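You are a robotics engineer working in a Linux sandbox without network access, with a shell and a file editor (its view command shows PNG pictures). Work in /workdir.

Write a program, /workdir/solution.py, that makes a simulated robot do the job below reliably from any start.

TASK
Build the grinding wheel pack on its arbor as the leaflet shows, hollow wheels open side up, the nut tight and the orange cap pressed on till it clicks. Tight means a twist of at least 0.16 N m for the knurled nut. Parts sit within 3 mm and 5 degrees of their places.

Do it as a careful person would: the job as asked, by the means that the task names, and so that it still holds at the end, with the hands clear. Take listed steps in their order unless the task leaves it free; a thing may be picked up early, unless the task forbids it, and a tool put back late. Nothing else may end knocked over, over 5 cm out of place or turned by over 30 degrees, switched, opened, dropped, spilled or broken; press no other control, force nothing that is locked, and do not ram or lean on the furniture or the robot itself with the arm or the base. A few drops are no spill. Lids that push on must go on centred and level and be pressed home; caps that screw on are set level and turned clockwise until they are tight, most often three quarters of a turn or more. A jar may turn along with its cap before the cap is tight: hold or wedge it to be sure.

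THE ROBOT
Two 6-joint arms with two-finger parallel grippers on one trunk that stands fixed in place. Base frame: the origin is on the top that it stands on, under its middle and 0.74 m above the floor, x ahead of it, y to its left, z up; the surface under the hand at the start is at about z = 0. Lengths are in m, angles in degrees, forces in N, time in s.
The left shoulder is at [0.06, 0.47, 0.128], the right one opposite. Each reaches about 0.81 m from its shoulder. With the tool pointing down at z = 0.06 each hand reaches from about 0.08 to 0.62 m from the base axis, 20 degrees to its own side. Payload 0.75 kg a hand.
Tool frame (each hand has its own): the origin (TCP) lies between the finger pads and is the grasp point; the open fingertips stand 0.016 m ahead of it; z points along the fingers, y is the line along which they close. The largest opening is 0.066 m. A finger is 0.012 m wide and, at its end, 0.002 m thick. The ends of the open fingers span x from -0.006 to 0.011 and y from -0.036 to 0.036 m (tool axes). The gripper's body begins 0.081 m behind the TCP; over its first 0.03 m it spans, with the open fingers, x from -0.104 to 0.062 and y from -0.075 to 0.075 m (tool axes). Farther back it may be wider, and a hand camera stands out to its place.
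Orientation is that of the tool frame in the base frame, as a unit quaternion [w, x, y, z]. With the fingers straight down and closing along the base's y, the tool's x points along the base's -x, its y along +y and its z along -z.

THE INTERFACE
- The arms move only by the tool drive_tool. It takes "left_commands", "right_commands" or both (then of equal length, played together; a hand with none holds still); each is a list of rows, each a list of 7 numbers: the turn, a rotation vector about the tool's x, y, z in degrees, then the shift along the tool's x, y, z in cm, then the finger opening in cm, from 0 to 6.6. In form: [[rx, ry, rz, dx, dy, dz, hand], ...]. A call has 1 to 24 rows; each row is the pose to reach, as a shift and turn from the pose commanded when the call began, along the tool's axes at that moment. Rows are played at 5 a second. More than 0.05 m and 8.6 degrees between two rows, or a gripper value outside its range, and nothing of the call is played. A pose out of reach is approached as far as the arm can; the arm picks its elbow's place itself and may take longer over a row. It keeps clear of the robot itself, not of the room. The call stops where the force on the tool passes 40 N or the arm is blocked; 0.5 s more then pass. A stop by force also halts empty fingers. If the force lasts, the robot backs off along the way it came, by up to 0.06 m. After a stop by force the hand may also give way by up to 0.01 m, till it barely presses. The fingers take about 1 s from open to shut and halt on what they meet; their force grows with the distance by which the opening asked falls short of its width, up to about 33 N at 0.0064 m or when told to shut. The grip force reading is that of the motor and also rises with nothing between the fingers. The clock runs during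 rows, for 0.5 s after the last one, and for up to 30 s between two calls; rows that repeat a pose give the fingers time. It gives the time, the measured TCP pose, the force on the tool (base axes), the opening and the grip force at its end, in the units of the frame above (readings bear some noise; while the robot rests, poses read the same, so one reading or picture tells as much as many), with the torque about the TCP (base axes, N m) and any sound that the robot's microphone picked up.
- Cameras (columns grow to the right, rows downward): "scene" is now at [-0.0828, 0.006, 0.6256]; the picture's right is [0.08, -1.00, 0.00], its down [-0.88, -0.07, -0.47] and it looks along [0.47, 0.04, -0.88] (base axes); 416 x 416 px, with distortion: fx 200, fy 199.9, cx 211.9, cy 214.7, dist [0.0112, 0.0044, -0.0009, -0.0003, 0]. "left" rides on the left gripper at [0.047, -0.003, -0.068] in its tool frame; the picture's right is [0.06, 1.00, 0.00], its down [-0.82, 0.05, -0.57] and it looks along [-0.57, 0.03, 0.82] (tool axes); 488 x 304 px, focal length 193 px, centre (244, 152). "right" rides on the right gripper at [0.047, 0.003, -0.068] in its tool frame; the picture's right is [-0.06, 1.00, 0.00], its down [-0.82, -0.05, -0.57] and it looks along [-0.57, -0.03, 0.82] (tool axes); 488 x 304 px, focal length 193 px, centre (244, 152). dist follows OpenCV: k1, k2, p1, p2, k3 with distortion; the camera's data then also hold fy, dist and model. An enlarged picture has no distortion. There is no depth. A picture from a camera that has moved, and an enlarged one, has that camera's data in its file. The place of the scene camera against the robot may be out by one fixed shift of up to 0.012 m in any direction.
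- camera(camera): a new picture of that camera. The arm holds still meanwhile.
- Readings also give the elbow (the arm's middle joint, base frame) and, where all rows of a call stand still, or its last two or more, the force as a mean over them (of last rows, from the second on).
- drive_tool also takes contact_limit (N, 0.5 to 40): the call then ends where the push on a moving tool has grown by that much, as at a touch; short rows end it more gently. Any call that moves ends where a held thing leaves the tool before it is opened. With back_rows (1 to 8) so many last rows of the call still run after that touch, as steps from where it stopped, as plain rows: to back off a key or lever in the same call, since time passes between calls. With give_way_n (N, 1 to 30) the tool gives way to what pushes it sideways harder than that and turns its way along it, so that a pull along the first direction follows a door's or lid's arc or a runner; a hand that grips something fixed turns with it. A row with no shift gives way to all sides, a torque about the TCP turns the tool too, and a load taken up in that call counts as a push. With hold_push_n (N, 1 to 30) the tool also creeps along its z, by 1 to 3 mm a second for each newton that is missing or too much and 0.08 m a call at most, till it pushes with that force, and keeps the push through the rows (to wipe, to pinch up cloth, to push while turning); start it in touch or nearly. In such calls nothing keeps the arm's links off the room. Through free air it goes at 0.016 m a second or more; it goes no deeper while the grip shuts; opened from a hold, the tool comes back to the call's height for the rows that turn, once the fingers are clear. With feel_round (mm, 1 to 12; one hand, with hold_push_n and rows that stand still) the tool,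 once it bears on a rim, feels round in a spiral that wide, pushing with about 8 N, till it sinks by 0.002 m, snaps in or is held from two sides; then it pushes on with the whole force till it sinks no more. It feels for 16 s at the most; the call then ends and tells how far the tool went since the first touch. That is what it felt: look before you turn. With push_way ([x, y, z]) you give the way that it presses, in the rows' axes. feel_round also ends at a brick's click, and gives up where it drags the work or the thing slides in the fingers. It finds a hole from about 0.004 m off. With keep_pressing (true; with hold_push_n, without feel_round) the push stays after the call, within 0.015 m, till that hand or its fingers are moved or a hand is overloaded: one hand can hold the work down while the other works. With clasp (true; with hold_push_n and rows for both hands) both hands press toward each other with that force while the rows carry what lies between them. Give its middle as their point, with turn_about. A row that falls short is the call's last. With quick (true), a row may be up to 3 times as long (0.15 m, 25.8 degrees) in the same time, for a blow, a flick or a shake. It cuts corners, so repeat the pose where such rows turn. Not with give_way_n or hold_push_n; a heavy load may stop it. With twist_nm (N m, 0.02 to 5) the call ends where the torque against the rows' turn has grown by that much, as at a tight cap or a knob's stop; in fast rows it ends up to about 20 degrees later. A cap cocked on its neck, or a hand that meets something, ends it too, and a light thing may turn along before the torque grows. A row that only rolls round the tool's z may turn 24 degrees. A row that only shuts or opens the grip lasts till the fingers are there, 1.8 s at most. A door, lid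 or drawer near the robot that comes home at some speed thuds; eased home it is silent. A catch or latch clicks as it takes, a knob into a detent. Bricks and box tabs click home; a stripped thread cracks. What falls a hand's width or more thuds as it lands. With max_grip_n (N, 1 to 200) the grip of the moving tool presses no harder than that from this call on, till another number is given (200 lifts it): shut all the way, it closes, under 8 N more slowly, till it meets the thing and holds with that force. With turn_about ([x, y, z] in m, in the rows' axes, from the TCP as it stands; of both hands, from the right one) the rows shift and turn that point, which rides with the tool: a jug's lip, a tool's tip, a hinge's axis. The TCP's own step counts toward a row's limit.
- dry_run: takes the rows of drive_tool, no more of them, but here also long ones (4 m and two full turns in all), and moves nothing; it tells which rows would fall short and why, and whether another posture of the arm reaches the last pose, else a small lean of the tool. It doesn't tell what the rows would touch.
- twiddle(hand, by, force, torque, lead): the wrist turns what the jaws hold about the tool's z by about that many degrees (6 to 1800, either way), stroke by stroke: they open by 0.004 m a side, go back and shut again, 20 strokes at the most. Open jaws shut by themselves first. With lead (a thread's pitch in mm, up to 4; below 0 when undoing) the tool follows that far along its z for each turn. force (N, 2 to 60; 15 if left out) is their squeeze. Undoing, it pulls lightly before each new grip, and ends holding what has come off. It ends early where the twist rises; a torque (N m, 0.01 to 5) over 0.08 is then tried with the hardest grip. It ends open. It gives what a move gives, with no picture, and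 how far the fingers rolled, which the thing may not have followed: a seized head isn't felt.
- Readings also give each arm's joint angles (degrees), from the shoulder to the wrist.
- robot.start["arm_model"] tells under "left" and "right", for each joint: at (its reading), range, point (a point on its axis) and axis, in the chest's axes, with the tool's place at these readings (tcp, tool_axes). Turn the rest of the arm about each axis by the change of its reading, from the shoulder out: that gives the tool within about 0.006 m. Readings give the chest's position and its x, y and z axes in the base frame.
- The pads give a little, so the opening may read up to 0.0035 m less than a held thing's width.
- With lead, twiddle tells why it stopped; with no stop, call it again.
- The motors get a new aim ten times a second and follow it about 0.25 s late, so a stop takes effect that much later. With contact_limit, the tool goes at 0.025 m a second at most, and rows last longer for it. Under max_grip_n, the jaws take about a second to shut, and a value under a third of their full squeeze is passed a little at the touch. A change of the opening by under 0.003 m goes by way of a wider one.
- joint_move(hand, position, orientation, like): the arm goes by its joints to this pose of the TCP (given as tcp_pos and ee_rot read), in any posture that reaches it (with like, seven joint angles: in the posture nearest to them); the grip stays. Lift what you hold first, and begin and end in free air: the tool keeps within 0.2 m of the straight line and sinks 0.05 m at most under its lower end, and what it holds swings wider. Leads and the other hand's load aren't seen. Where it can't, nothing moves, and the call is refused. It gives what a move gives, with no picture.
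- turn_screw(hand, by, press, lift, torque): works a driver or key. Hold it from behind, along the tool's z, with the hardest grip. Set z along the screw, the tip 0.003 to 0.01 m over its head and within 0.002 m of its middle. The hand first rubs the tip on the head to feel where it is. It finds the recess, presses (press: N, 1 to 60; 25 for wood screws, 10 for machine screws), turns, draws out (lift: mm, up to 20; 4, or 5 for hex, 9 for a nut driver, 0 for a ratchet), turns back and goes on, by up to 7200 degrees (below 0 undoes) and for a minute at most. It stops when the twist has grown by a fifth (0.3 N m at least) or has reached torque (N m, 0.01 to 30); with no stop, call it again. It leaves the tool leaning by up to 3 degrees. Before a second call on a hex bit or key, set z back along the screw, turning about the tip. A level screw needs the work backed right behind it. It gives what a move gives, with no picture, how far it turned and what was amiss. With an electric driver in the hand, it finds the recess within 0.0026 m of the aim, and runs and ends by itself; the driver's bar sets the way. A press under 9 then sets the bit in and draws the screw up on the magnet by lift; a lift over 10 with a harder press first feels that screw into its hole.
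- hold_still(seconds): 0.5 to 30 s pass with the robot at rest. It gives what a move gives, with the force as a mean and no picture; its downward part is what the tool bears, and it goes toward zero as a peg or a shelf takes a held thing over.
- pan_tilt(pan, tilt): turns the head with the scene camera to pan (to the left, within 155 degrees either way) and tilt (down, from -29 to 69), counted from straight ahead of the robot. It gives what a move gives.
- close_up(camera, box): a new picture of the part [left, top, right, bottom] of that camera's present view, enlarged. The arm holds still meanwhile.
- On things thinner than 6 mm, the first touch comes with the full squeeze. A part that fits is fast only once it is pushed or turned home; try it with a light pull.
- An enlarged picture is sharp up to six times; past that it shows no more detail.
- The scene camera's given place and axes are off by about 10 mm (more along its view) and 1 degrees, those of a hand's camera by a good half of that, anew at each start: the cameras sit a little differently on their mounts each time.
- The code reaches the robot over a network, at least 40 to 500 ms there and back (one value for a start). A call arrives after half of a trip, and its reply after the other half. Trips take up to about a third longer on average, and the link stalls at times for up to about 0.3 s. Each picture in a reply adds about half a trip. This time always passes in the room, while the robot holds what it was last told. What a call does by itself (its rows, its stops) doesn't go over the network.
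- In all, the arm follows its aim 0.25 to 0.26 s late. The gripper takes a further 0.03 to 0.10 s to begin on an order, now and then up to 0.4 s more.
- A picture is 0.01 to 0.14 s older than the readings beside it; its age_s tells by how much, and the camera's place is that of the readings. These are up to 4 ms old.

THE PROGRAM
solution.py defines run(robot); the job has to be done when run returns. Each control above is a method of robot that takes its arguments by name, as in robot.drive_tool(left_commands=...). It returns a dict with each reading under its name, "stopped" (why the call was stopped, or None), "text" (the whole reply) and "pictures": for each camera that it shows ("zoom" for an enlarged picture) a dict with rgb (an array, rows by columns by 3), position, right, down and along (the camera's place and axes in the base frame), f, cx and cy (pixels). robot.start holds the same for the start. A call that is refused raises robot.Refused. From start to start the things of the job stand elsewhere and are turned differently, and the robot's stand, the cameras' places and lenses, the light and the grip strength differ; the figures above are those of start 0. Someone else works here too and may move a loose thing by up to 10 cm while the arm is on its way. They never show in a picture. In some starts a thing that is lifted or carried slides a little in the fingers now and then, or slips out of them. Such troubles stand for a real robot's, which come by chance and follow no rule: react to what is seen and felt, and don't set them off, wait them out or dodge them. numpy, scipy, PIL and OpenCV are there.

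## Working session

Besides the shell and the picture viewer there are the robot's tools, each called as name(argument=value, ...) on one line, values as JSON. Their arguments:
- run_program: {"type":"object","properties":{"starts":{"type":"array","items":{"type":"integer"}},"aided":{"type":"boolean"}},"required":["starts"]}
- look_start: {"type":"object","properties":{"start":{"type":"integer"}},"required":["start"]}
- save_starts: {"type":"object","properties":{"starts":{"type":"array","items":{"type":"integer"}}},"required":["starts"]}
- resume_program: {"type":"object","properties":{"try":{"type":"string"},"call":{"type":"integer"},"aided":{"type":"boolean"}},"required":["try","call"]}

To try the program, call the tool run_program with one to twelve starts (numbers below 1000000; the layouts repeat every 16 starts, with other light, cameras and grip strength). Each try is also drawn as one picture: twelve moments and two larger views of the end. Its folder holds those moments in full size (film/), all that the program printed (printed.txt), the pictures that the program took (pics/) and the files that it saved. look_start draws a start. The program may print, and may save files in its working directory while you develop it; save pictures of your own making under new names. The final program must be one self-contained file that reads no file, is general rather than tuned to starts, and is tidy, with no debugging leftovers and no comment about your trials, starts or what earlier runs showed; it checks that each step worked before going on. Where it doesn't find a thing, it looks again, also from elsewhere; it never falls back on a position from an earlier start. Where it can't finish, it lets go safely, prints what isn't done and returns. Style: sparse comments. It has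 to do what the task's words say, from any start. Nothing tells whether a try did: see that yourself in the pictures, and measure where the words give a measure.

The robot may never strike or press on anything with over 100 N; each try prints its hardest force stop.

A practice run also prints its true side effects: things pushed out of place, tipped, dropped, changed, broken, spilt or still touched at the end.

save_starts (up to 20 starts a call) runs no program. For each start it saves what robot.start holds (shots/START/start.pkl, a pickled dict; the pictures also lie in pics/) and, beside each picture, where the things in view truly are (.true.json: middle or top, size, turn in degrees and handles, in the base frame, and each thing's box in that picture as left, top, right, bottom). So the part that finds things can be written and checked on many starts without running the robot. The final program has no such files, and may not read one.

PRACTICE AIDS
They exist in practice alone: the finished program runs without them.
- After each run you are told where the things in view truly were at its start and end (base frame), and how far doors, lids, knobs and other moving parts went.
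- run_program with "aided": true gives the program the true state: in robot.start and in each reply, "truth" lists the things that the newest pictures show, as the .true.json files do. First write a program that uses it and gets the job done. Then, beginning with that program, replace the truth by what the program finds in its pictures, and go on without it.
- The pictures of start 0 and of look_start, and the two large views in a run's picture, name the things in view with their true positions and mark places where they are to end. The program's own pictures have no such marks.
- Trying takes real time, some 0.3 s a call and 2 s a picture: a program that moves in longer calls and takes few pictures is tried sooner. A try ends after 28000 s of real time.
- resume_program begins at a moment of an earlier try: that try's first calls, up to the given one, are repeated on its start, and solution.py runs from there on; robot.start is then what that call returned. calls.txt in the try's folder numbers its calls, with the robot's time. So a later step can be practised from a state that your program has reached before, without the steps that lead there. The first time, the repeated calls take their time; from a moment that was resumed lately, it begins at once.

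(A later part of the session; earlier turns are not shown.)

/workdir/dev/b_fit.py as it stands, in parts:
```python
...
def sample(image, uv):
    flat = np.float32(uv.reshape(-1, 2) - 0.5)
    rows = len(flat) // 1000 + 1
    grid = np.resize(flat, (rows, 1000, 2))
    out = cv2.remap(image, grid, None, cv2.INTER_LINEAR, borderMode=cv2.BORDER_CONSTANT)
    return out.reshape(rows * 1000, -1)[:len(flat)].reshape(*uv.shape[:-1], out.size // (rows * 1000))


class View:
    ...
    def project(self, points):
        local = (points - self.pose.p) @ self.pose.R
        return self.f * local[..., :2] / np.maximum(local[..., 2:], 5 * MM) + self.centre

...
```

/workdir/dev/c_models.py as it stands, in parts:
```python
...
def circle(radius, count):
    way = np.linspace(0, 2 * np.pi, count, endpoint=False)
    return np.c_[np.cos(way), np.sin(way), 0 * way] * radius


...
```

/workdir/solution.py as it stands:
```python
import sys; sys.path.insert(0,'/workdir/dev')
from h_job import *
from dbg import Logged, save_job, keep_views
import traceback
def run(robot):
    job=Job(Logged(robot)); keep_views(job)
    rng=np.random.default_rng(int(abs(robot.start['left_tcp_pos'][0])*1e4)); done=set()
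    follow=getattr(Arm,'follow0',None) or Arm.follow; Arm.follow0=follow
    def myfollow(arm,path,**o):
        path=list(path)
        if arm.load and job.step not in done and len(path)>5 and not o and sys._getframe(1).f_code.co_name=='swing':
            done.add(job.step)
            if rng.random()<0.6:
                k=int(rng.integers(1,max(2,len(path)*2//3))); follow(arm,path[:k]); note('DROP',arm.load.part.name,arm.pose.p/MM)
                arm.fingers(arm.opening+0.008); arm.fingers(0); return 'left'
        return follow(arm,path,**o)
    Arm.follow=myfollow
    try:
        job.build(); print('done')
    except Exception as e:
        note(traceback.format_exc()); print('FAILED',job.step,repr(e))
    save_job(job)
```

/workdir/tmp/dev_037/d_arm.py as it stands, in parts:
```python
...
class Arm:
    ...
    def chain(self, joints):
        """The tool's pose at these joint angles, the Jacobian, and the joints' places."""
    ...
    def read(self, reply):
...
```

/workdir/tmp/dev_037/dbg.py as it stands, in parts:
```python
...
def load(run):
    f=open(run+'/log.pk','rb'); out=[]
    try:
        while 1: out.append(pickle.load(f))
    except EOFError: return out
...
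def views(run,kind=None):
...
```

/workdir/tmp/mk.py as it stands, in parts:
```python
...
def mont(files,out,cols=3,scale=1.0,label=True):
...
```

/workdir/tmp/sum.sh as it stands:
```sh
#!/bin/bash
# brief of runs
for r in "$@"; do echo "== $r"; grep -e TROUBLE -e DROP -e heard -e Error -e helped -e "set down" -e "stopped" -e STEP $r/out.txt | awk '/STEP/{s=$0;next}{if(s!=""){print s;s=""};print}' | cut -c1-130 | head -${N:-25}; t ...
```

run_program(starts=[242,243,244,246])

```text
start 242: the program ran to its end; ended at 1246 s after 766 calls; force stops 0; side effects: wp flat was dropped, not set down; wp flange was dropped, not set down; wp nut was dropped, not set down; wp long was dropped, not set down; wp dish was dropped, not set down; picture: runs/042_start242/film.png
truly, at the start (base frame, m): back flange middle [0.071, -0.119, 0.023], turned -105.0 degrees; flat grinding wheel middle [0.104, 0.141, 0.023], turned -111.0 degrees; short spacer middle [0.237, 0.261, 0.023], turned -111.0 degrees; pointed grinding wheel middle [0.208, 0.187, 0.023], turned -111.0 degrees; long spacer middle [0.176, 0.312, 0.023], turned -57.0 degrees; dish grinding wheel middle [-0.006, 0.257, 0.007], turned 54.0 degrees; short spacer middle [0.128, -0.217, 0.023], turned -105.0 degrees; cup grinding wheel middle [0.26, -0.236, 0.01], turned -51.0 degrees; clamp collar middle [0.133, 0.216, 0.023], turned -111.0 degrees; knurled nut middle [0.174, -0.158, 0.02], turned 111.0 degrees; thread cap middle [0.062, -0.28, 0.018], turned 15.0 degrees; peg board middle [0.171, 0.201, 0.012], turned -111.0 degrees; wheel pack leaflet middle [0.442, 0.013, 0.133], turned -85.0 degrees
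truly, at the end (base frame, m): flat grinding wheel middle [0.117, -0.01, 0.058], turned 88.0 degrees; short spacer middle [0.117, -0.01, 0.115], turned 23.0 degrees; pointed grinding wheel middle [0.117, -0.01, 0.078], turned 86.0 degrees; dish grinding wheel middle [0.117, -0.01, 0.109], turned 91.0 degrees; cup grinding wheel middle [0.117, -0.01, 0.13], turned 34.0 degrees; clamp collar middle [0.117, -0.01, 0.133], turned -39.0 degrees; knurled nut middle [0.117, -0.01, 0.148], turned 139.0 degrees; thread cap middle [0.117, -0.01, 0.169], turned 63.0 degrees; shipping label middle [0.275, 0.755, 0.075], turned -90.0 degrees; label feeder middle [0.301, 0.755, 0.038], turned -90.0 degrees; peg board middle [0.17, 0.202, 0.012], turned -111.0 degrees; peg board middle [0.089, -0.207, 0.012], turned -105.0 degrees; work shorts middle [-0.011, -0.752, 0.032], its own corners (two of the hem, then the upper outer ends) [[-0.055, -0.744, 0.001], [-0.045, -0.857, 0.001], [0.064, -0.866, 0.006], [0.085, -0.745, 0.002]], the middle of its top edge [0.022, -0.827, 0.001], 19% lying open
done

start 243: the program ran to its end; ended at 4046 s after 2905 calls; force stops 2, the hardest at 40 N; side effects: none; picture: runs/042_start243/film.png
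truly, at the start (base frame, m): back flange middle [0.101, -0.147, 0.023], turned -90.0 degrees; flat grinding wheel middle [0.087, 0.105, 0.023], turned -90.0 degrees; short spacer middle [0.167, 0.265, 0.023], turned -90.0 degrees; pointed grinding wheel middle [0.167, 0.185, 0.023], turned -90.0 degrees; long spacer middle [0.234, 0.262, 0.01], turned -76.0 degrees; dish grinding wheel middle [-0.012, 0.198, 0.007], turned 107.0 degrees; short spacer middle [0.181, -0.228, 0.023], turned -90.0 degrees; cup grinding wheel middle [-0.003, -0.205, 0.01], turned -8.0 degrees; clamp collar middle [0.087, 0.185, 0.023], turned -90.0 degrees; knurled nut middle [0.258, -0.129, 0.01], turned -9.0 degrees; thread cap middle [0.161, -0.336, 0.018], turned -21.0 degrees; wheel pack leaflet middle [0.425, -0.127, 0.133], turned -95.0 degrees; peg board middle [0.127, 0.185, 0.012], turned -90.0 degrees; peg board middle [0.141, -0.228, 0.012], turned -90.0 degrees
truly, at the end (base frame, m): flat grinding wheel middle [0.117, -0.01, 0.058], turned -48.0 degrees; pointed grinding wheel middle [0.117, -0.01, 0.078], turned -84.0 degrees; long spacer middle [0.117, -0.01, 0.093], turned -54.0 degrees; dish grinding wheel middle [0.117, -0.01, 0.109], turned 131.0 degrees; cup grinding wheel middle [0.117, -0.01, 0.13], turned 43.0 degrees; clamp collar middle [0.117, -0.01, 0.133], turned -124.0 degrees; knurled nut middle [0.117, -0.01, 0.148], turned 5.0 degrees; thread cap middle [0.405, -0.421, 0.011], turned 144.0 degrees; wheel pack leaflet middle [0.425, -0.127, 0.133], turned -95.0 degrees; peg board middle [0.141, -0.228, 0.012], turned -90.0 degrees; label feeder middle [0.301, 0.755, 0.038], turned -90.0 degrees; peg board middle [0.127, 0.186, 0.012], turned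 -90.0 degrees
FAILED 10 Trouble("it can't be got over the arbor's tip")

start 244: the program ran to its end; ended at 1256 s after 852 calls; force stops 0; side effects: none; picture: runs/042_start244/film.png
truly, at the start (base frame, m): back flange middle [0.242, -0.157, 0.023], turned -90.0 degrees; flat grinding wheel middle [0.075, 0.114, 0.023], turned -80.0 degrees; short spacer middle [0.127, 0.285, 0.023], turned -80.0 degrees; pointed grinding wheel middle [0.141, 0.206, 0.023], turned -80.0 degrees; long spacer middle [0.349, 0.193, 0.01], turned -56.0 degrees; dish grinding wheel middle [0.254, 0.343, 0.007], turned 63.0 degrees; short spacer middle [0.323, -0.237, 0.023], turned -90.0 degrees; cup grinding wheel middle [0.093, -0.16, 0.01], turned 166.0 degrees; clamp collar middle [0.062, 0.193, 0.023], turned -80.0 degrees; knurled nut middle [0.108, -0.24, 0.01], turned -173.0 degrees; thread cap middle [0.282, -0.318, 0.018], turned 168.0 degrees; peg board middle [0.283, -0.237, 0.012], turned -90.0 degrees; wheel pack leaflet middle [0.527, 0.014, 0.133], turned -84.0 degrees; peg board middle [0.101, 0.2, 0.012], turned -80.0 degrees
truly, at the end (base frame, m): back flange middle [0.217, -0.01, 0.049], turned -93.0 degrees; flat grinding wheel middle [0.217, -0.01, 0.058], turned -73.0 degrees; pointed grinding wheel middle [0.217, -0.01, 0.078], turned -85.0 degrees; long spacer middle [0.217, -0.01, 0.093], turned 51.0 degrees; dish grinding wheel middle [0.217, -0.01, 0.109], turned 70.0 degrees; short spacer middle [0.217, -0.01, 0.068], turned 42.0 degrees; cup grinding wheel middle [0.217, -0.01, 0.13], turned 161.0 degrees; clamp collar middle [0.217, -0.01, 0.133], turned -95.0 degrees; knurled nut middle [0.217, -0.01, 0.148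], turned -132.0 degrees; thread cap middle [0.217, -0.01, 0.169], turned -96.0 degrees; peg board middle [0.283, -0.237, 0.012], turned -90.0 degrees; shipping label middle [0.375, 0.755, 0.075], turned -90.0 degrees; label feeder middle [0.401, 0.755, 0.038], turned -90.0 degrees; peg board middle [0.101, 0.2, 0.012], turned -80.0 degrees; work shorts middle [0.089, -0.752, 0.032], its own corners (two of the hem, then the upper outer ends) [[0.045, -0.744, 0.001], [0.055, -0.857, 0.001], [0.164, -0.866, 0.006], [0.185, -0.745, 0.002]], the middle of its top edge [0.122, -0.827, 0.001], 19% lying open
done

start 246: the program ran to its end; ended at 1188 s after 710 calls; force stops 0; side effects: wp cup was dropped, not set down; wp vee was dropped, not set down; wp nut was dropped, not set down; wp flat was dropped, not set down; picture: runs/042_start246/film.png
truly, at the start (base frame, m): back flange middle [0.157, -0.093, 0.023], turned -87.0 degrees; flat grinding wheel middle [0.194, 0.194, 0.023], turned -93.0 degrees; short spacer middle [0.283, 0.349, 0.023], turned -93.0 degrees; pointed grinding wheel middle [0.279, 0.269, 0.023], turned -93.0 degrees; long spacer middle [0.386, 0.165, 0.01], turned -102.0 degrees; dish grinding wheel middle [0.411, 0.281, 0.007], turned 148.0 degrees; short spacer middle [0.24, -0.169, 0.023], turned -87.0 degrees; cup grinding wheel middle [0.367, 0.01, 0.01], turned 89.0 degrees; clamp collar middle [0.199, 0.274, 0.023], turned -93.0 degrees; knurled nut middle [0.111, -0.2, 0.01], turned 12.0 degrees; thread cap middle [0.379, -0.065, 0.008], turned -60.0 degrees; peg board middle [0.239, 0.272, 0.012], turned -93.0 degrees; work shorts middle [0.139, -0.702, 0.032], its own corners (two of the hem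, then the upper outer ends) [[0.095, -0.694, 0.001], [0.105, -0.807, 0.001], [0.214, -0.816, 0.006], [0.235, -0.695, 0.002]], the middle of its top edge [0.172, -0.777, 0.001], 19% lying open; wheel pack leaflet middle [0.567, 0.01, 0.133], turned -93.0 degrees; peg board middle [0.2, -0.171, 0.012], turned -87.0 degrees
truly, at the end (base frame, m): flat grinding wheel middle [0.267, 0.04, 0.058], turned -30.0 degrees; short spacer middle [0.267, 0.04, 0.115], turned 7.0 degrees; pointed grinding wheel middle [0.267, 0.04, 0.078], turned 10.0 degrees; long spacer middle [0.267, 0.04, 0.093], turned -134.0 degrees; dish grinding wheel middle [0.267, 0.04, 0.109], turned -160.0 degrees; short spacer middle [0.267, 0.04, 0.068], turned -157.0 degrees; cup grinding wheel middle [0.267, 0.04, 0.13], turned 43.0 degrees; clamp collar middle [0.267, 0.04, 0.133], turned -63.0 degrees; knurled nut middle [0.267, 0.04, 0.148], turned 66.0 degrees; thread cap middle [0.267, 0.04, 0.169], turned -26.0 degrees; peg board middle [0.238, 0.272, 0.012], turned -93.0 degrees; work shorts middle [0.139, -0.702, 0.032], its own corners (two of the hem, then the upper outer ends) [[0.095, -0.694, 0.001], [0.105, -0.807, 0.001], [0.214, -0.816, 0.006], [0.235, -0.695, 0.002]], the middle of its top edge [0.172, -0.777, 0.001], 19% lying open; peg board middle [0.2, -0.171, 0.012], turned -87.0 degrees; shipping label middle [0.425, 0.805, 0.075], turned -90.0 degrees; label feeder middle [0.451, 0.805, 0.038], turned -90.0 degrees
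done
```

```bash
cd /workdir; cp tmp/final_v2.py solution.py; N=14 tmp/sum.sh runs/042_start24[246] | grep -v -e heard -e STEP | cut -c1-100; echo; grep -e STEP -e DROP -e stopped runs/042_start243/out.txt | cut -c1-130 | head -30; awk '/STEP 10/{p=1} p' runs/042_start243/out.txt | grep -v -e settle -e rival -e press -e rested -e track -e leaflet| cut -c1-150 | head -60
```

```text
== runs/042_start242
[55 103s] DROP back flange [ 99.7 -48.6 210.1]
[57 106s] TROUBLE the arm was stopped on its way
[120 216s] DROP flat wheel [113.2  42.8 187.3]
[122 219s] TROUBLE the arm was stopped on its way
[182 317s] DROP short spacer [185.8  52.4 201.4]
[184 320s] TROUBLE the arm was stopped on its way
[242 417s] DROP pointed wheel [207.5 174.1  80.7]
[766 1246s] saved
== runs/042_start244
[54 88s] DROP back flange [ 240.3 -115.5  144.9]
[56 90s] TROUBLE the arm was stopped on its way
[119 181s] DROP flat wheel [115.4  56.5 134.7]
[121 184s] TROUBLE the arm was stopped on its way
[185 276s] DROP short spacer [ 317.3 -170.3  120.6]
[187 278s] TROUBLE the arm was stopped on its way
[246 371s] DROP pointed wheel [186.5  52.8 191. ]
[852 1256s] saved
== runs/042_start246
[51 91s] DROP back flange [186.5 -72.5 108.3]
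[53 94s] TROUBLE the arm was stopped on its way
[113 189s] DROP flat wheel [216.3 148.5 140.6]
[115 192s] TROUBLE the arm was stopped on its way
[203 359s] DROP pointed wheel [301.7 146.1 161.8]
[205 363s] TROUBLE the arm was stopped on its way
[241 426s]    stopped stopped in row 20 (left hand): the held thing left the tool; the commanded pos
[241 426s] TROUBLE the arm was stopped on its way
[710 1188s] saved

[38 51s] STEP 0 back flange
[53 86s] DROP back flange [119.2 -66.6 177.5]
[55 90s] TROUBLE the arm was stopped on its way
[101 157s] STEP 1 flat wheel
[129 202s] STEP 2 short spacer
[142 224s] DROP short spacer [178.7 232.8 100.8]
[144 227s] TROUBLE the arm was stopped on its way
[191 301s] STEP 3 pointed wheel
[215 336s] STEP 4 long spacer
[231 356s] DROP long spacer [233.4 130.1 142.9]
[233 359s] TROUBLE the arm was stopped on its way
[284 437s] STEP 5 dish wheel
[309 477s] STEP 6 short spacer
[326 509s] DROP short spacer [ 179.9 -118.9  152.1]
[328 511s] TROUBLE the arm was stopped on its way
[422 694s] STEP 7 cup wheel
[436 712s] DROP cup wheel [  14.3 -167.2  118.5]
[438 715s] TROUBLE the arm was stopped on its way
[482 768s] STEP 8 clamp collar
[498 794s] DROP clamp collar [107.7  96.2 141.6]
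[500 796s] TROUBLE the arm was stopped on its way
[542 846s] STEP 9 knurled nut
[662 1034s] STEP 10 orange cap
[679 1058s] DROP orange cap [ 181.3 -296.4  112.8]
[681 1062s] TROUBLE the arm was stopped on its way
[874 1285s]    stopped stopped in row 2 (right hand): the force on the tool passed its limit at 40 N (the reading
[2514 3515s]    stopped stopped in row 4 (right hand): the force on the tool passed its limit at 40 N (the reading
[662 1034s] STEP 10 orange cap
[662 1034s]   grasp right lean 1.14 0.0 [ 51.8 -18.8 151.3  -1.2  48.3  -5.5]
[665 1044s]   inspect orange cap 0.76 0.22 alike 0.76 0.83
[665 1044s]   grasp right lean 0.83 0.0 [ 52.1 -20.5 152.6  -1.   47.6 -10.2]
[674 1053s]   at grip [-1.1 -0.8 -0.3] [2.  1.3 0.9]
[675 1054s]   shut 20.8 [ 1.2 -0.9 10.3]
[678 1056s]   in hand 0.43 [ 1.7  0.7 10.5] 0.28 free 0.47 [ 1.7  0.7 10.4] 1.3 was [ 1.2 -0.  10.3] 20.8
[679 1058s] DROP orange cap [ 181.3 -296.4  112.8]
[680 1060s]    heard thud
[681 1062s] TROUBLE the arm was stopped on its way
[698 1068s]   found orange cap 0.61 [ 234.8 -290.4   13. ] 139.9
[701 1079s]   on arbor 0.0 [ 0.6  0.3 -2.2] 0.15 at seat 0.0
[701 1079s]   grasp right lean 2.6 142.5 [  44.7   -3.6  137.9    2.4   47.5 -137.4]
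[704 1086s]   inspect orange cap 0.54 142.05 alike 0.53 141.14
[704 1086s]   grasp right lean 1.36 142.5 [  45.7   -4.6  139.     1.3   46.5 -135. ]
[713 1095s]   at grip [-0.9 -0.7 -0.2] [ 3.9  3.1 -1.4]
[714 1096s]   shut 21.0 [ 4.4 -0.8  8.8]
[717 1098s]   in hand 0.26 [4.6 1.9 8.9] 0.1 free 0.62 [4.5 0.7 9.2] 2.08 was [ 4.4 -0.   8.8] 21.0
[721 1109s]   set down [ 415.3 -421.    13.1] 101.72 [0.7 0.6 2.7]
[723 1112s]   grasp right lean 10.78 112.5 [  2.6   9.  122.2  12.6  42.7 119.4]
[727 1122s]   inspect orange cap 0.4 96.37 alike 0.38 98.66
[727 1122s]   grasp right lean 6.34 105.0 [  4.1   8.8 122.1   6.8  45.  126.8]
[736 1130s]   at grip [-0.1  1.9 -0.9] [ 1.1 -0.4  1.4]
[737 1132s]   shut 20.5 [1.7 1.4 7.6]
[740 1134s]   in hand 0.28 [0.6 1.6 6.7] 0.25 free 0.44 [-0.1  0.9  7.5] 1.93 was [1.7 0.  7.6] 20.5
[743 1139s]   set down [ 415.3 -419.1   12.6] 87.19 [ 1.1 -0.6  2.5]
[745 1142s]   grasp right lean 10.31 97.5 [  1.8  13.7 115.1  12.8  53.4  73.8]
[747 1143s]   inspect orange cap 0.43 92.27 alike 0.42 90.39
[747 1143s]   grasp right lean 7.11 97.5 [  3.5  12.8 116.2   9.1  51.8  80.2]
[754 1150s]   at grip [ 0.6 -0.2 -0.2] [-0.4  0.   0.7]
[755 1152s]   shut 20.5 [ 4.6 -0.8  8.8]
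[758 1154s]   in hand 0.4 [3.3 1.2 8.6] 0.09 free 0.42 [3.  0.9 9. ] 0.11 was [ 4.6 -0.   8.8] 20.5
[761 1157s]   set down [ 415.6 -419.8   11.8] 88.31 [ 0.8 -0.7  1.3]
[763 1160s]   grasp right lean 9.19 97.5 [  2.3  13.5 115.5  11.6  52.6  76.8]
[765 1161s]   inspect orange cap 0.39 96.22 alike 0.49 90.84
[765 1161s]   grasp right lean 6.66 97.5 [  3.5  13.1 115.9   8.5  51.8  80.4]
[771 1167s]   at grip [ 0.4 -0.4 -0.4] [ 6.4  0.5 -1.8]
[772 1169s]   shut 20.5 [2.6 0.2 8.9]
[775 1171s]   in hand 0.44 [1.5 0.8 9.3] 0.05 free 0.45 [1.5 0.9 9.3] 0.3 was [2.6 0.  8.9] 20.5
[778 1174s]   set down [ 415.6 -421.1   11.4] 87.35 [0.7 0.8 2.2]
[780 1178s] TROUBLE it can't be got over the arbor's tip
[796 1183s]   found orange cap 0.49 [ 429.8 -426.2    7.1] 37.22
[796 1183s]   grasp right lean 9.09 37.5 [  1.6  15.  112.8  11.5  52.3   3.7]
[798 1192s]   inspect orange cap 0.47 88.89 alike 0.17 37.33
[798 1192s]   grasp right lean 46.11 135.0 [ -14.7   25.3  110.6   44.5   72.  -137.4]
[801 1200s]   inspect orange cap 0.66 90.42 alike 0.66 90.3
[801 1200s]   grasp right lean 44.7 135.0 [ -14.6   25.2  109.7   42.8   72.1 -136.9]
[810 1208s]   at grip [-0.7  1.1 -0.4] [ 5.5 -1.8 -2.3]
[811 1210s]   shut 20.5 [ 3.9 -1.5  8. ]
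[814 1211s]   in hand 0.56 [4.4 0.9 7.4] 0.22 free 0.21 [6.6 0.7 4.7] 92.66 was [ 3.9 -0.   8. ] 20.5
[817 1216s]   set down [ 415.9 -420.6   13.2] 89.27 [0.9 0.2 1.7]
[819 1219s]   grasp right lean 30.73 120.0 [ -7.4   7.1 132.1  50.4  35.2  79.1]
[822 1228s]   inspect orange cap 0.45 87.09 alike 0.57 91.2
[822 1228s]   grasp right lean 36.3 127.5 [-12.8   9.7 132.2  58.8  40.5  63.1]
[830 1235s]   at grip [-0.  -0.7 -0.7] [ 3.7 -1.  -1.7]
[831 1236s]   shut 20.8 [3.5 0.1 9.1]
[834 1238s]   in hand 0.22 [3.1 2.4 8.6] 0.17 free 0.27 [2.8 0.5 9.1] 0.24 was [3.5 0.  9.1] 20.8
[837 1246s]   set down [ 413.5 -419.7   12. ] 87.08 [-1.7 -0.8  1.7]
[839 1248s]   grasp right lean 32.92 120.0 [-2.6 29.9 95.3 18.2 83.3 27.9]
[841 1250s]   inspect orange cap 0.55 90.45 alike 0.55 90.24
```

```bash
cd /workdir; for c in 874 2514; do awk -v c=$c '{n=substr($1,2)+0} n>=c-14 && n<=c+4' runs/042_start243/out.txt | grep -v -e rival | cut -c1-150; echo; done; cat dev/f_room.py
```

```text
[860 1269s]   track 0.58 0.71 [-0.6  1.1 -2.4] 0.74
[861 1270s]    settle [ 0.9 -0.6  1. ] [-0.1 -0.2 -0.4] [ 1.  -0.7  2.4]
[863 1272s]   track 0.5 0.74 [-0.2 -0.2  0.9] 0.59
[863 1272s]   at grip [ 0.8 -0.3 -0. ] [ 1.4 -0.3  2.1]
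[864 1274s]   shut 20.5 [ 3.8 -0.7  9.5]
[867 1275s]   in hand 0.32 [3.5 0.6 9.3] 0.02 free 0.32 [3.7 0.9 8.8] 0.22 was [ 3.8 -0.   9.5] 20.5
[870 1279s]   set down [ 415.1 -419.4   11.8] 87.98 [1.6 0.4 1.2]
[872 1282s] TROUBLE it can't be got over the arbor's tip
[874 1285s]    stopped stopped in row 2 (right hand): the force on the tool passed its limit at 40 N (the reading
[876 1288s] leaflet [ 339.6 -116.7   -0.4] 0.83 boards [array([ 148.1, -224.8,    0. ]), array([132.2, 185.1,   0. ])] 11

[2500 3495s]    settle [ 0.7 -0.7  0.5] [ 0.1 -0.1 -0. ] [0.2 0.3 1.8]
[2502 3497s]   track 0.41 0.67 [-0.1 -0.2  1. ] 0.36
[2502 3497s]   at grip [-0.5  0.5 -0.1] [-4.9  0.1  2.5]
[2503 3498s]   shut 20.5 [ 2.5 -1.7  9. ]
[2506 3500s]   in hand 0.27 [2.1 1.5 9.4] 0.15 free 0.3 [2.4 0.3 8.9] 0.51 was [ 2.5 -0.   9. ] 20.5
[2510 3509s]    settle [ 1.2 -0.3 -0.4] [-0.2 -0.4 -0. ] [-0.6 -0.1 -3.9]
[2510 3509s]   set down [ 416.3 -420.3   12.3] 88.19 [-0.6 -0.1 -3.9]
[2512 3512s] TROUBLE it can't be got over the arbor's tip
[2514 3515s]    stopped stopped in row 4 (right hand): the force on the tool passed its limit at 40 N (the reading
[2516 3518s] leaflet [ 339.6 -116.7   -0.4] 0.84 boards [array([ 148.1, -224.8,    0. ]), array([132.2, 185.1,   0. ])] 11

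from e_find import *  # DEV


def box_skin(low, high):
    points = grid(*(np.linspace(a, b, (b - a) // 16 + 2) for a, b in zip(low, high)))
    return points[((points == low) | (points == high)).any(1)] * MM


def box_gap(points, low, high):
    return norm(points - np.clip(points, np.multiply(low, MM), np.multiply(high, MM)), axis=1)


def drum(radius, low, high):
    return np.vstack([circle(radius, 16) + Z * z for z in (low, high)]) * MM


HAND = np.vstack([box_skin((-41, -75, -106), (37, 75, -81)), box_skin((-116, -28, -140), (-41, 28, -98)),
                  box_skin((36, -13, -90), (64, 13, -64)), box_skin((-41, -25, -175), (24, 25, -106)),
                  box_skin((-24, -24, -81), (24, 24, -71))])
POLE = Shape([(0, 0), (30, 0), (30, 600), (0, 600)]), upright(np.zeros(3), np.array([-0.14, 0, 0.6]))
FOOT = Shape([(0, 0), (55, 0), (55, 14), (35, 14), (35, 50), (0, 50)]), Pose()
BASES = [(Shape([(0, 0), (108, 0), (108, 20), (78, 20), (78, 190), (0, 190)]), Pose(p=[0.06, y, 0]))
         for y in (0.47, -0.47)]


class Thing:
    """A part and its pose: in the room, or in the tool's frame while a hand holds it."""

    def __init__(self, part, pose, trust=1.0):
        self.part, self.pose, self.trust = part, pose, trust


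class Room:
    """What stands where."""

    def __init__(self):
        self.arbor = self.leaflet = None
        self.stack, self.boards, self.pegs, self.things = Arbor(0), [], [], []

    def floor_gaps(self, points, pegs=True):
        gaps = [points[:, 2]] + [box_gap(board.inv(points), (-75, -115, -9), (75, 115, 10)) for board in self.boards]
        if self.arbor:
            gaps.append(box_gap(self.arbor.inv(points), (-45, -50, -9), (45, 50, 11)))
        return np.min(gaps + [PEG.shape.distance(points - peg + 3 * MM * Z) for peg in self.pegs if pegs], 0)

    def side_gaps(self, points, skip=None):
        bodies = [POLE, FOOT, *BASES] + [(thing.part.shape, thing.pose) for thing in self.things if thing is not skip]
        if self.arbor:
            bodies.append((self.stack, self.arbor))
        gaps = [shape.distance(pose.inv(points)) for shape, pose in bodies]
        if self.leaflet:
            local = self.leaflet.inv(points)
            front = local @ unit(np.array([-265, 0, 152]))
            gaps.append(np.maximum(front, box_gap(local, (0, -210, 0), (193, 210, 265))) - 8 * MM)
        return np.min(gaps, 0)

    def gaps(self, arm, joints, opening, load=None, skip=None):
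        """How far the arm keeps from the floor, and from all that stands on it."""
        tool, _, places = arm.chain(joints)
        slim = [finger_points(opening, 1), finger_points(opening, -1)] + ([load.pose(load.part.hull)] if load else [])
        slim, links = tool(np.vstack(slim)), np.linspace(0, 1, 7)[:, None]
        links = np.vstack([places[4] + 0.03 * tool.z * links[::3], places[4] + (places[2] - places[4]) * links])
        points = np.vstack([slim, tool(HAND), links])
        padding = np.repeat([0, 4 * MM, 45 * MM], [len(slim), len(HAND), len(links)])
        return (self.floor_gaps(points) - padding).min(), (self.side_gaps(points, skip) - padding).min()

    def support(self, point):
        """The height of what lies under a point."""
        if any(norm((point - peg)[:2]) < 15 * MM for peg in self.pegs):
            return 18 * MM
        return 10 * MM if self.floor_gaps(np.array([[*point[:2], 5 * MM]]))[0] < 1e-6 else 0.0

    def grounded(self, part, pose, eye):
        """The pose moved along the line of sight till the part touches the floor, if that is near."""
        poses = [pose.shifted(unit(eye - pose.p) * by) for by in np.arange(-5, 12, 0.5) * MM]
        clear = [self.floor_gaps(option(part.hull), False).min() > 0 for option in poses]
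        return pose if clear[0] or not any(clear) else poses[clear.index(True)]

    def in_sight(self, eye, point, radius):
        """Whether a thing at this point shows clear of the arbor."""
        share = np.linspace(0.05, 1, 40)[:, None]
        gaps = self.stack.distance(self.arbor.inv(point + (eye - point) * share))
        return (gaps > 0.6 * radius * (1 - share[:, 0])).all()

    def blank(self, view):
        """Rules out what shows the leaflet, the arbor or the robot."""
        hulls = [self.leaflet(LEAFLET.corners), POLE[1](drum(24, 0, 450)), drum(55, 0, 10)]
        hulls += [pose(drum(*size)) for _, pose in BASES for size in ((110, 0, 20), (78, 0, 170))]
        hulls += [self.arbor(drum(o[:, 0].max(), o[:, 1].min(), o[:, 1].max())) for o in self.stack.outlines[1:]]
        hulls += [self.arbor(drum(22, 31, 44)), self.arbor(drum(10, 44, 168))]
        for hull in hulls:
            ahead = view.pose.inv(hull)[:, 2] > 0.02
            if ahead.sum() > 2:
                view.free[view.silhouette(hull[ahead], 2)] = 0
        return view
```

```bash
cd /workdir; python3 - <<'EOF'
import sys; sys.path.insert(0,'dev')
import dbg, numpy as np
L=dbg.load('runs/042_start243')
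for c in (871,872,873,874,875,2512,2513,2514):
    n,k,r=L[c]; print(c,n,np.array(r['right_tcp_pos'])*1000,r['right_joint angles'],r['right_ft_force'],r['right_ft_torque'],len(k.get('right_commands',[])),np.array(k['right_commands'][-1]) if 'right_commands' in k else '')
print(L[874][2]['stopped'])
EOF
```

```text
871 drive_tool [ 415.6 -427.3   20. ] [-3.9, 34.8, 0.0, 90.0, 19.6, 92.6, 29.6] [-0.4, 0.0, 0.4] [-0.1, -0.05, 0.01] 2 [0.  0.  0.  0.  0.  0.  3.6]
872 drive_tool [ 446.4 -451.6   67.4] [-6.4, 36.0, 0.0, 77.5, 18.5, 104.1, 31.0] [-8.2, 1.7, 0.8] [0.04, -0.08, 0.02] 4 [ 0.  -0.7  0.2  0.1 -0.2 -6.5  3.6]
873 drive_tool [ 446.5 -451.7   67.2] [-6.4, 36.0, 0.0, 77.4, 18.3, 104.1, 31.4] [-5.3, 0.4, 0.6] [0.04, 0.0, 0.05] 2 [0. 0. 0. 0. 0. 0. 4.]
874 drive_tool [ 458.  -461.2   99. ] [-7.1, 39.6, 0.0, 66.5, 18.7, 116.1, 34.6] [-1.0, -0.5, 1.1] [0.07, 0.02, -0.09] 2 [-0.2  0.1  0.1  0.2 -0.2 -4.9  4. ]
875 drive_tool [ 259.6 -461.5  221.8] [3.6, -29.6, 0.0, 119.0, -1.1, 91.8, 6.2] [4.1, 1.2, 3.0] [0.04, 0.05, -0.06] 13 [  9.5 -45.  -34.8  18.8 -13.4   3.6   4. ]
2512 drive_tool [ 447.3 -452.1   70.1] [-6.4, 35.5, 0.0, 77.4, 18.4, 104.0, 31.3] [-7.7, 2.2, 0.1] [0.05, -0.11, 0.0] 4 [ 0.4  1.2  1.  -0.3 -0.6 -5.5  3.6]
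2513 drive_tool [ 448.1 -452.8   71.2] [-6.4, 35.7, 0.0, 76.9, 18.3, 104.5, 31.7] [-6.3, 1.0, 0.1] [0.06, -0.07, -0.05] 2 [0. 0. 0. 0. 0. 0. 4.]
2514 drive_tool [ 458.2 -462.5  101.9] [-7.1, 39.2, 0.0, 66.4, 18.4, 116.1, 34.9] [1.2, 0.6, 4.3] [-0.31, -0.67, -0.4] 4 [-0.2  0.1  0.1  0.2 -0.2 -4.9  4. ]
stopped in row 2 (right hand): the force on the tool passed its limit at 40 N (the readings are from after the stop); the commanded pose is now the measured one
```

```bash
cd /workdir; python3 tmp/mk.py tmp/m.png 3 1.0 runs/042_start243/pics/000_scene.png runs/042_start243/film/07*.png runs/042_start243/film/09*.png; python3 - <<'EOF'
import sys; sys.path.insert(0,'dev')
from h_job import *
import dbg
L=dbg.load('runs/042_start243')
class R: start=L[0][2]
a=Arm(R,'right')
for c in (871,872,874,2514):
    a.read(L[c][2]); t,_,pl=a.chain(a.joints); H=t(HAND)
    print(c,'hand max x',H[H[:,0].argmax()]/MM,'min y',H[H[:,1].argmin()]/MM,'wrist',pl[4]/MM,'elbow',pl[2]/MM)
    seg=pl[4]+(pl[2]-pl[4])*np.linspace(0.15,1,30)[:,None]; print('  hand to forearm axis',norm(H[:,None]-seg,axis=2).min()/MM)
EOF
```

```text
871 hand max x [ 575.5 -514.3   46.7] min y [ 541.1 -558.4   50.1] wrist [ 525.3 -501.4  169.6] elbow [ 279.5 -484.7  340.6]
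  hand to forearm axis 27.408950928319307
872 hand max x [ 606.8 -537.8   93.7] min y [ 572.7 -582.1   97. ] wrist [ 556.7 -525.5  216.7] elbow [ 283.1 -494.8  335.8]
  hand to forearm axis 19.315125294459012
874 hand max x [ 620.2 -547.2  111. ] min y [ 586.6 -591.5  117.5] wrist [ 581.4 -534.4  238. ] elbow [ 295.4 -499.   321.2]
  hand to forearm axis 10.571033365503817
2514 hand max x [ 620.2 -548.7  115.2] min y [ 586.5 -592.8  121.9] wrist [ 580.9 -534.9  241.9] elbow [ 294.2 -499.1  322.6]
  hand to forearm axis 10.396655668353914
```

View /workdir/tmp/m.png

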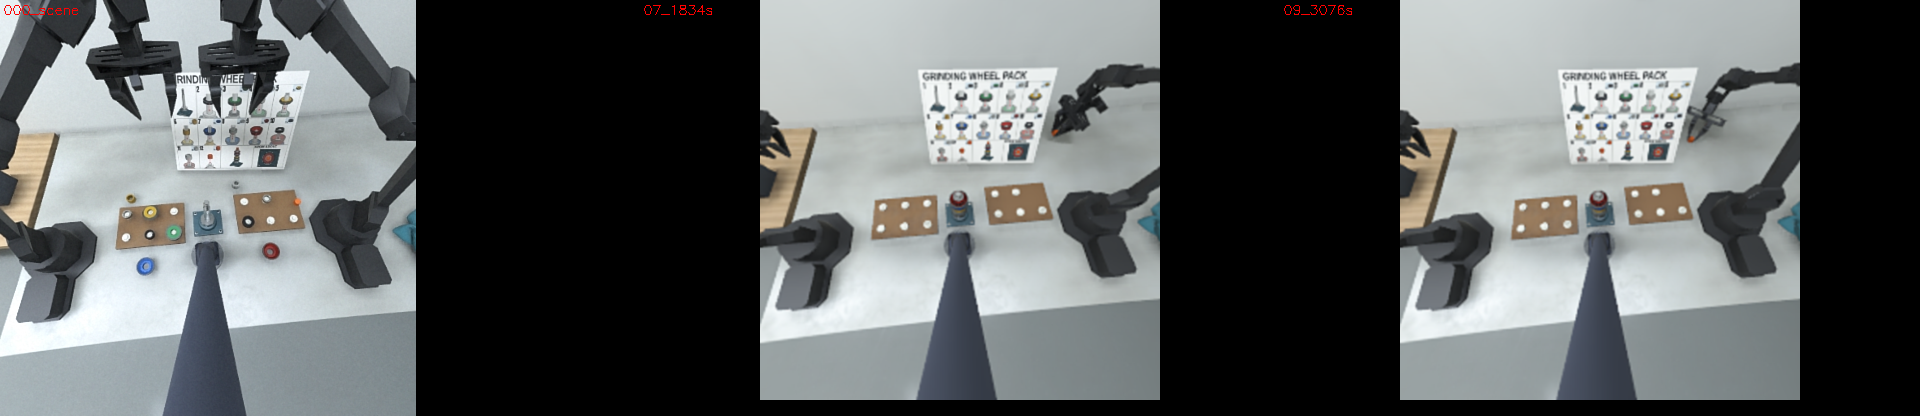

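```bash
cd /workdir; cat > tmp/wall.py <<'EOF'
import sys; sys.path.insert(0,'dev'); sys.path.insert(0,'tmp')
from h_job import *
import dbg
from mk import mont
ims=[]
for r in ('042_start243','042_start244','042_start246','040_start239','039_start224','041_start241','033_start105','040_start232'):
    try: d=next(dbg.views('runs/'+r,('survey',)))
    except Exception: continue
    v=d['view']; A=d['arbor'].p
    xs=np.arange(0.3,1.0,0.002); ys=np.r_[np.arange(-0.55,-0.38,0.01),np.arange(0.38,0.5,0.01)]+A[1]
    G=np.stack(np.meshgrid(xs,ys,[0.0]),-1)[:,:,0]; g=sample(v.image.mean(2),v.project(G))[...,0]
    e=np.median(abs(np.gradient(g,axis=1)),0); print(r,A[:2].round(3),'edge at',(xs[e[:-60].argmax()]-A[0]).round(3))
    im=v.rgb[...,::-1].copy()
    for y in np.arange(-0.7,0.7,0.05): cv2.circle(im,tuple(np.int32(v.project(np.array([A[0]+0.5,y,0])))),1,(0,0,255),-1)
    ims.append(im)
mont(ims[:4],'tmp/m.png',4,0.8)
EOF
python3 tmp/wall.py
```

```text
042_start243 [ 0.1 -0. ] edge at 0.486
042_start244 [ 0.2 -0. ] edge at 0.491
042_start246 [0.3 0. ] edge at 0.494
040_start239 [ 0.3 -0. ] edge at 0.496
039_start224 [ 0.3 -0. ] edge at 0.496
033_start105 [0.2 0. ] edge at 0.491
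040_start232 [ 0.1 -0. ] edge at 0.49
```

View /workdir/tmp/m.png

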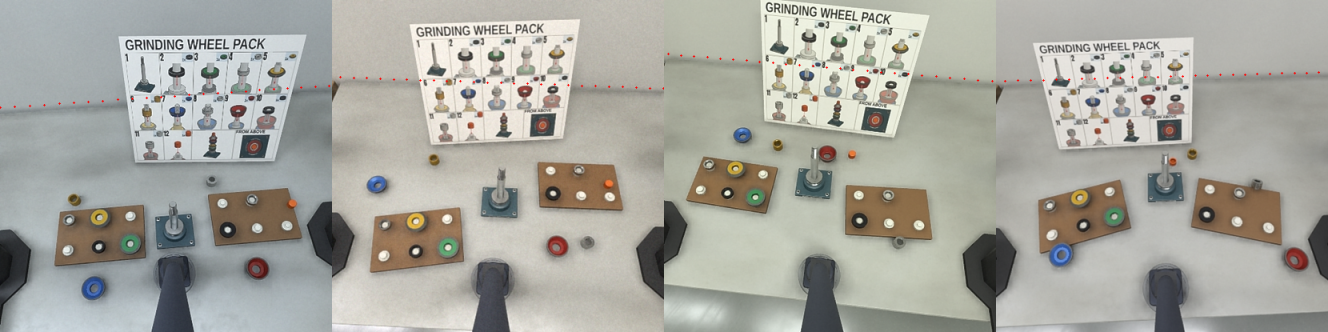

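```bash
cd /workdir; wc -l dev/*.py; ls runs | tail -5
```

```text
    68 dev/a_geo.py
   249 dev/b_fit.py
    52 dev/base.py
   131 dev/c_models.py
   266 dev/d_arm.py
    75 dev/dbg.py
   177 dev/e_find.py
    95 dev/f_room.py
   190 dev/g_plan.py
   625 dev/h_job.py
    50 dev/tools.py
  1978 total
041_start241
042_start242
042_start243
042_start244
042_start246
```

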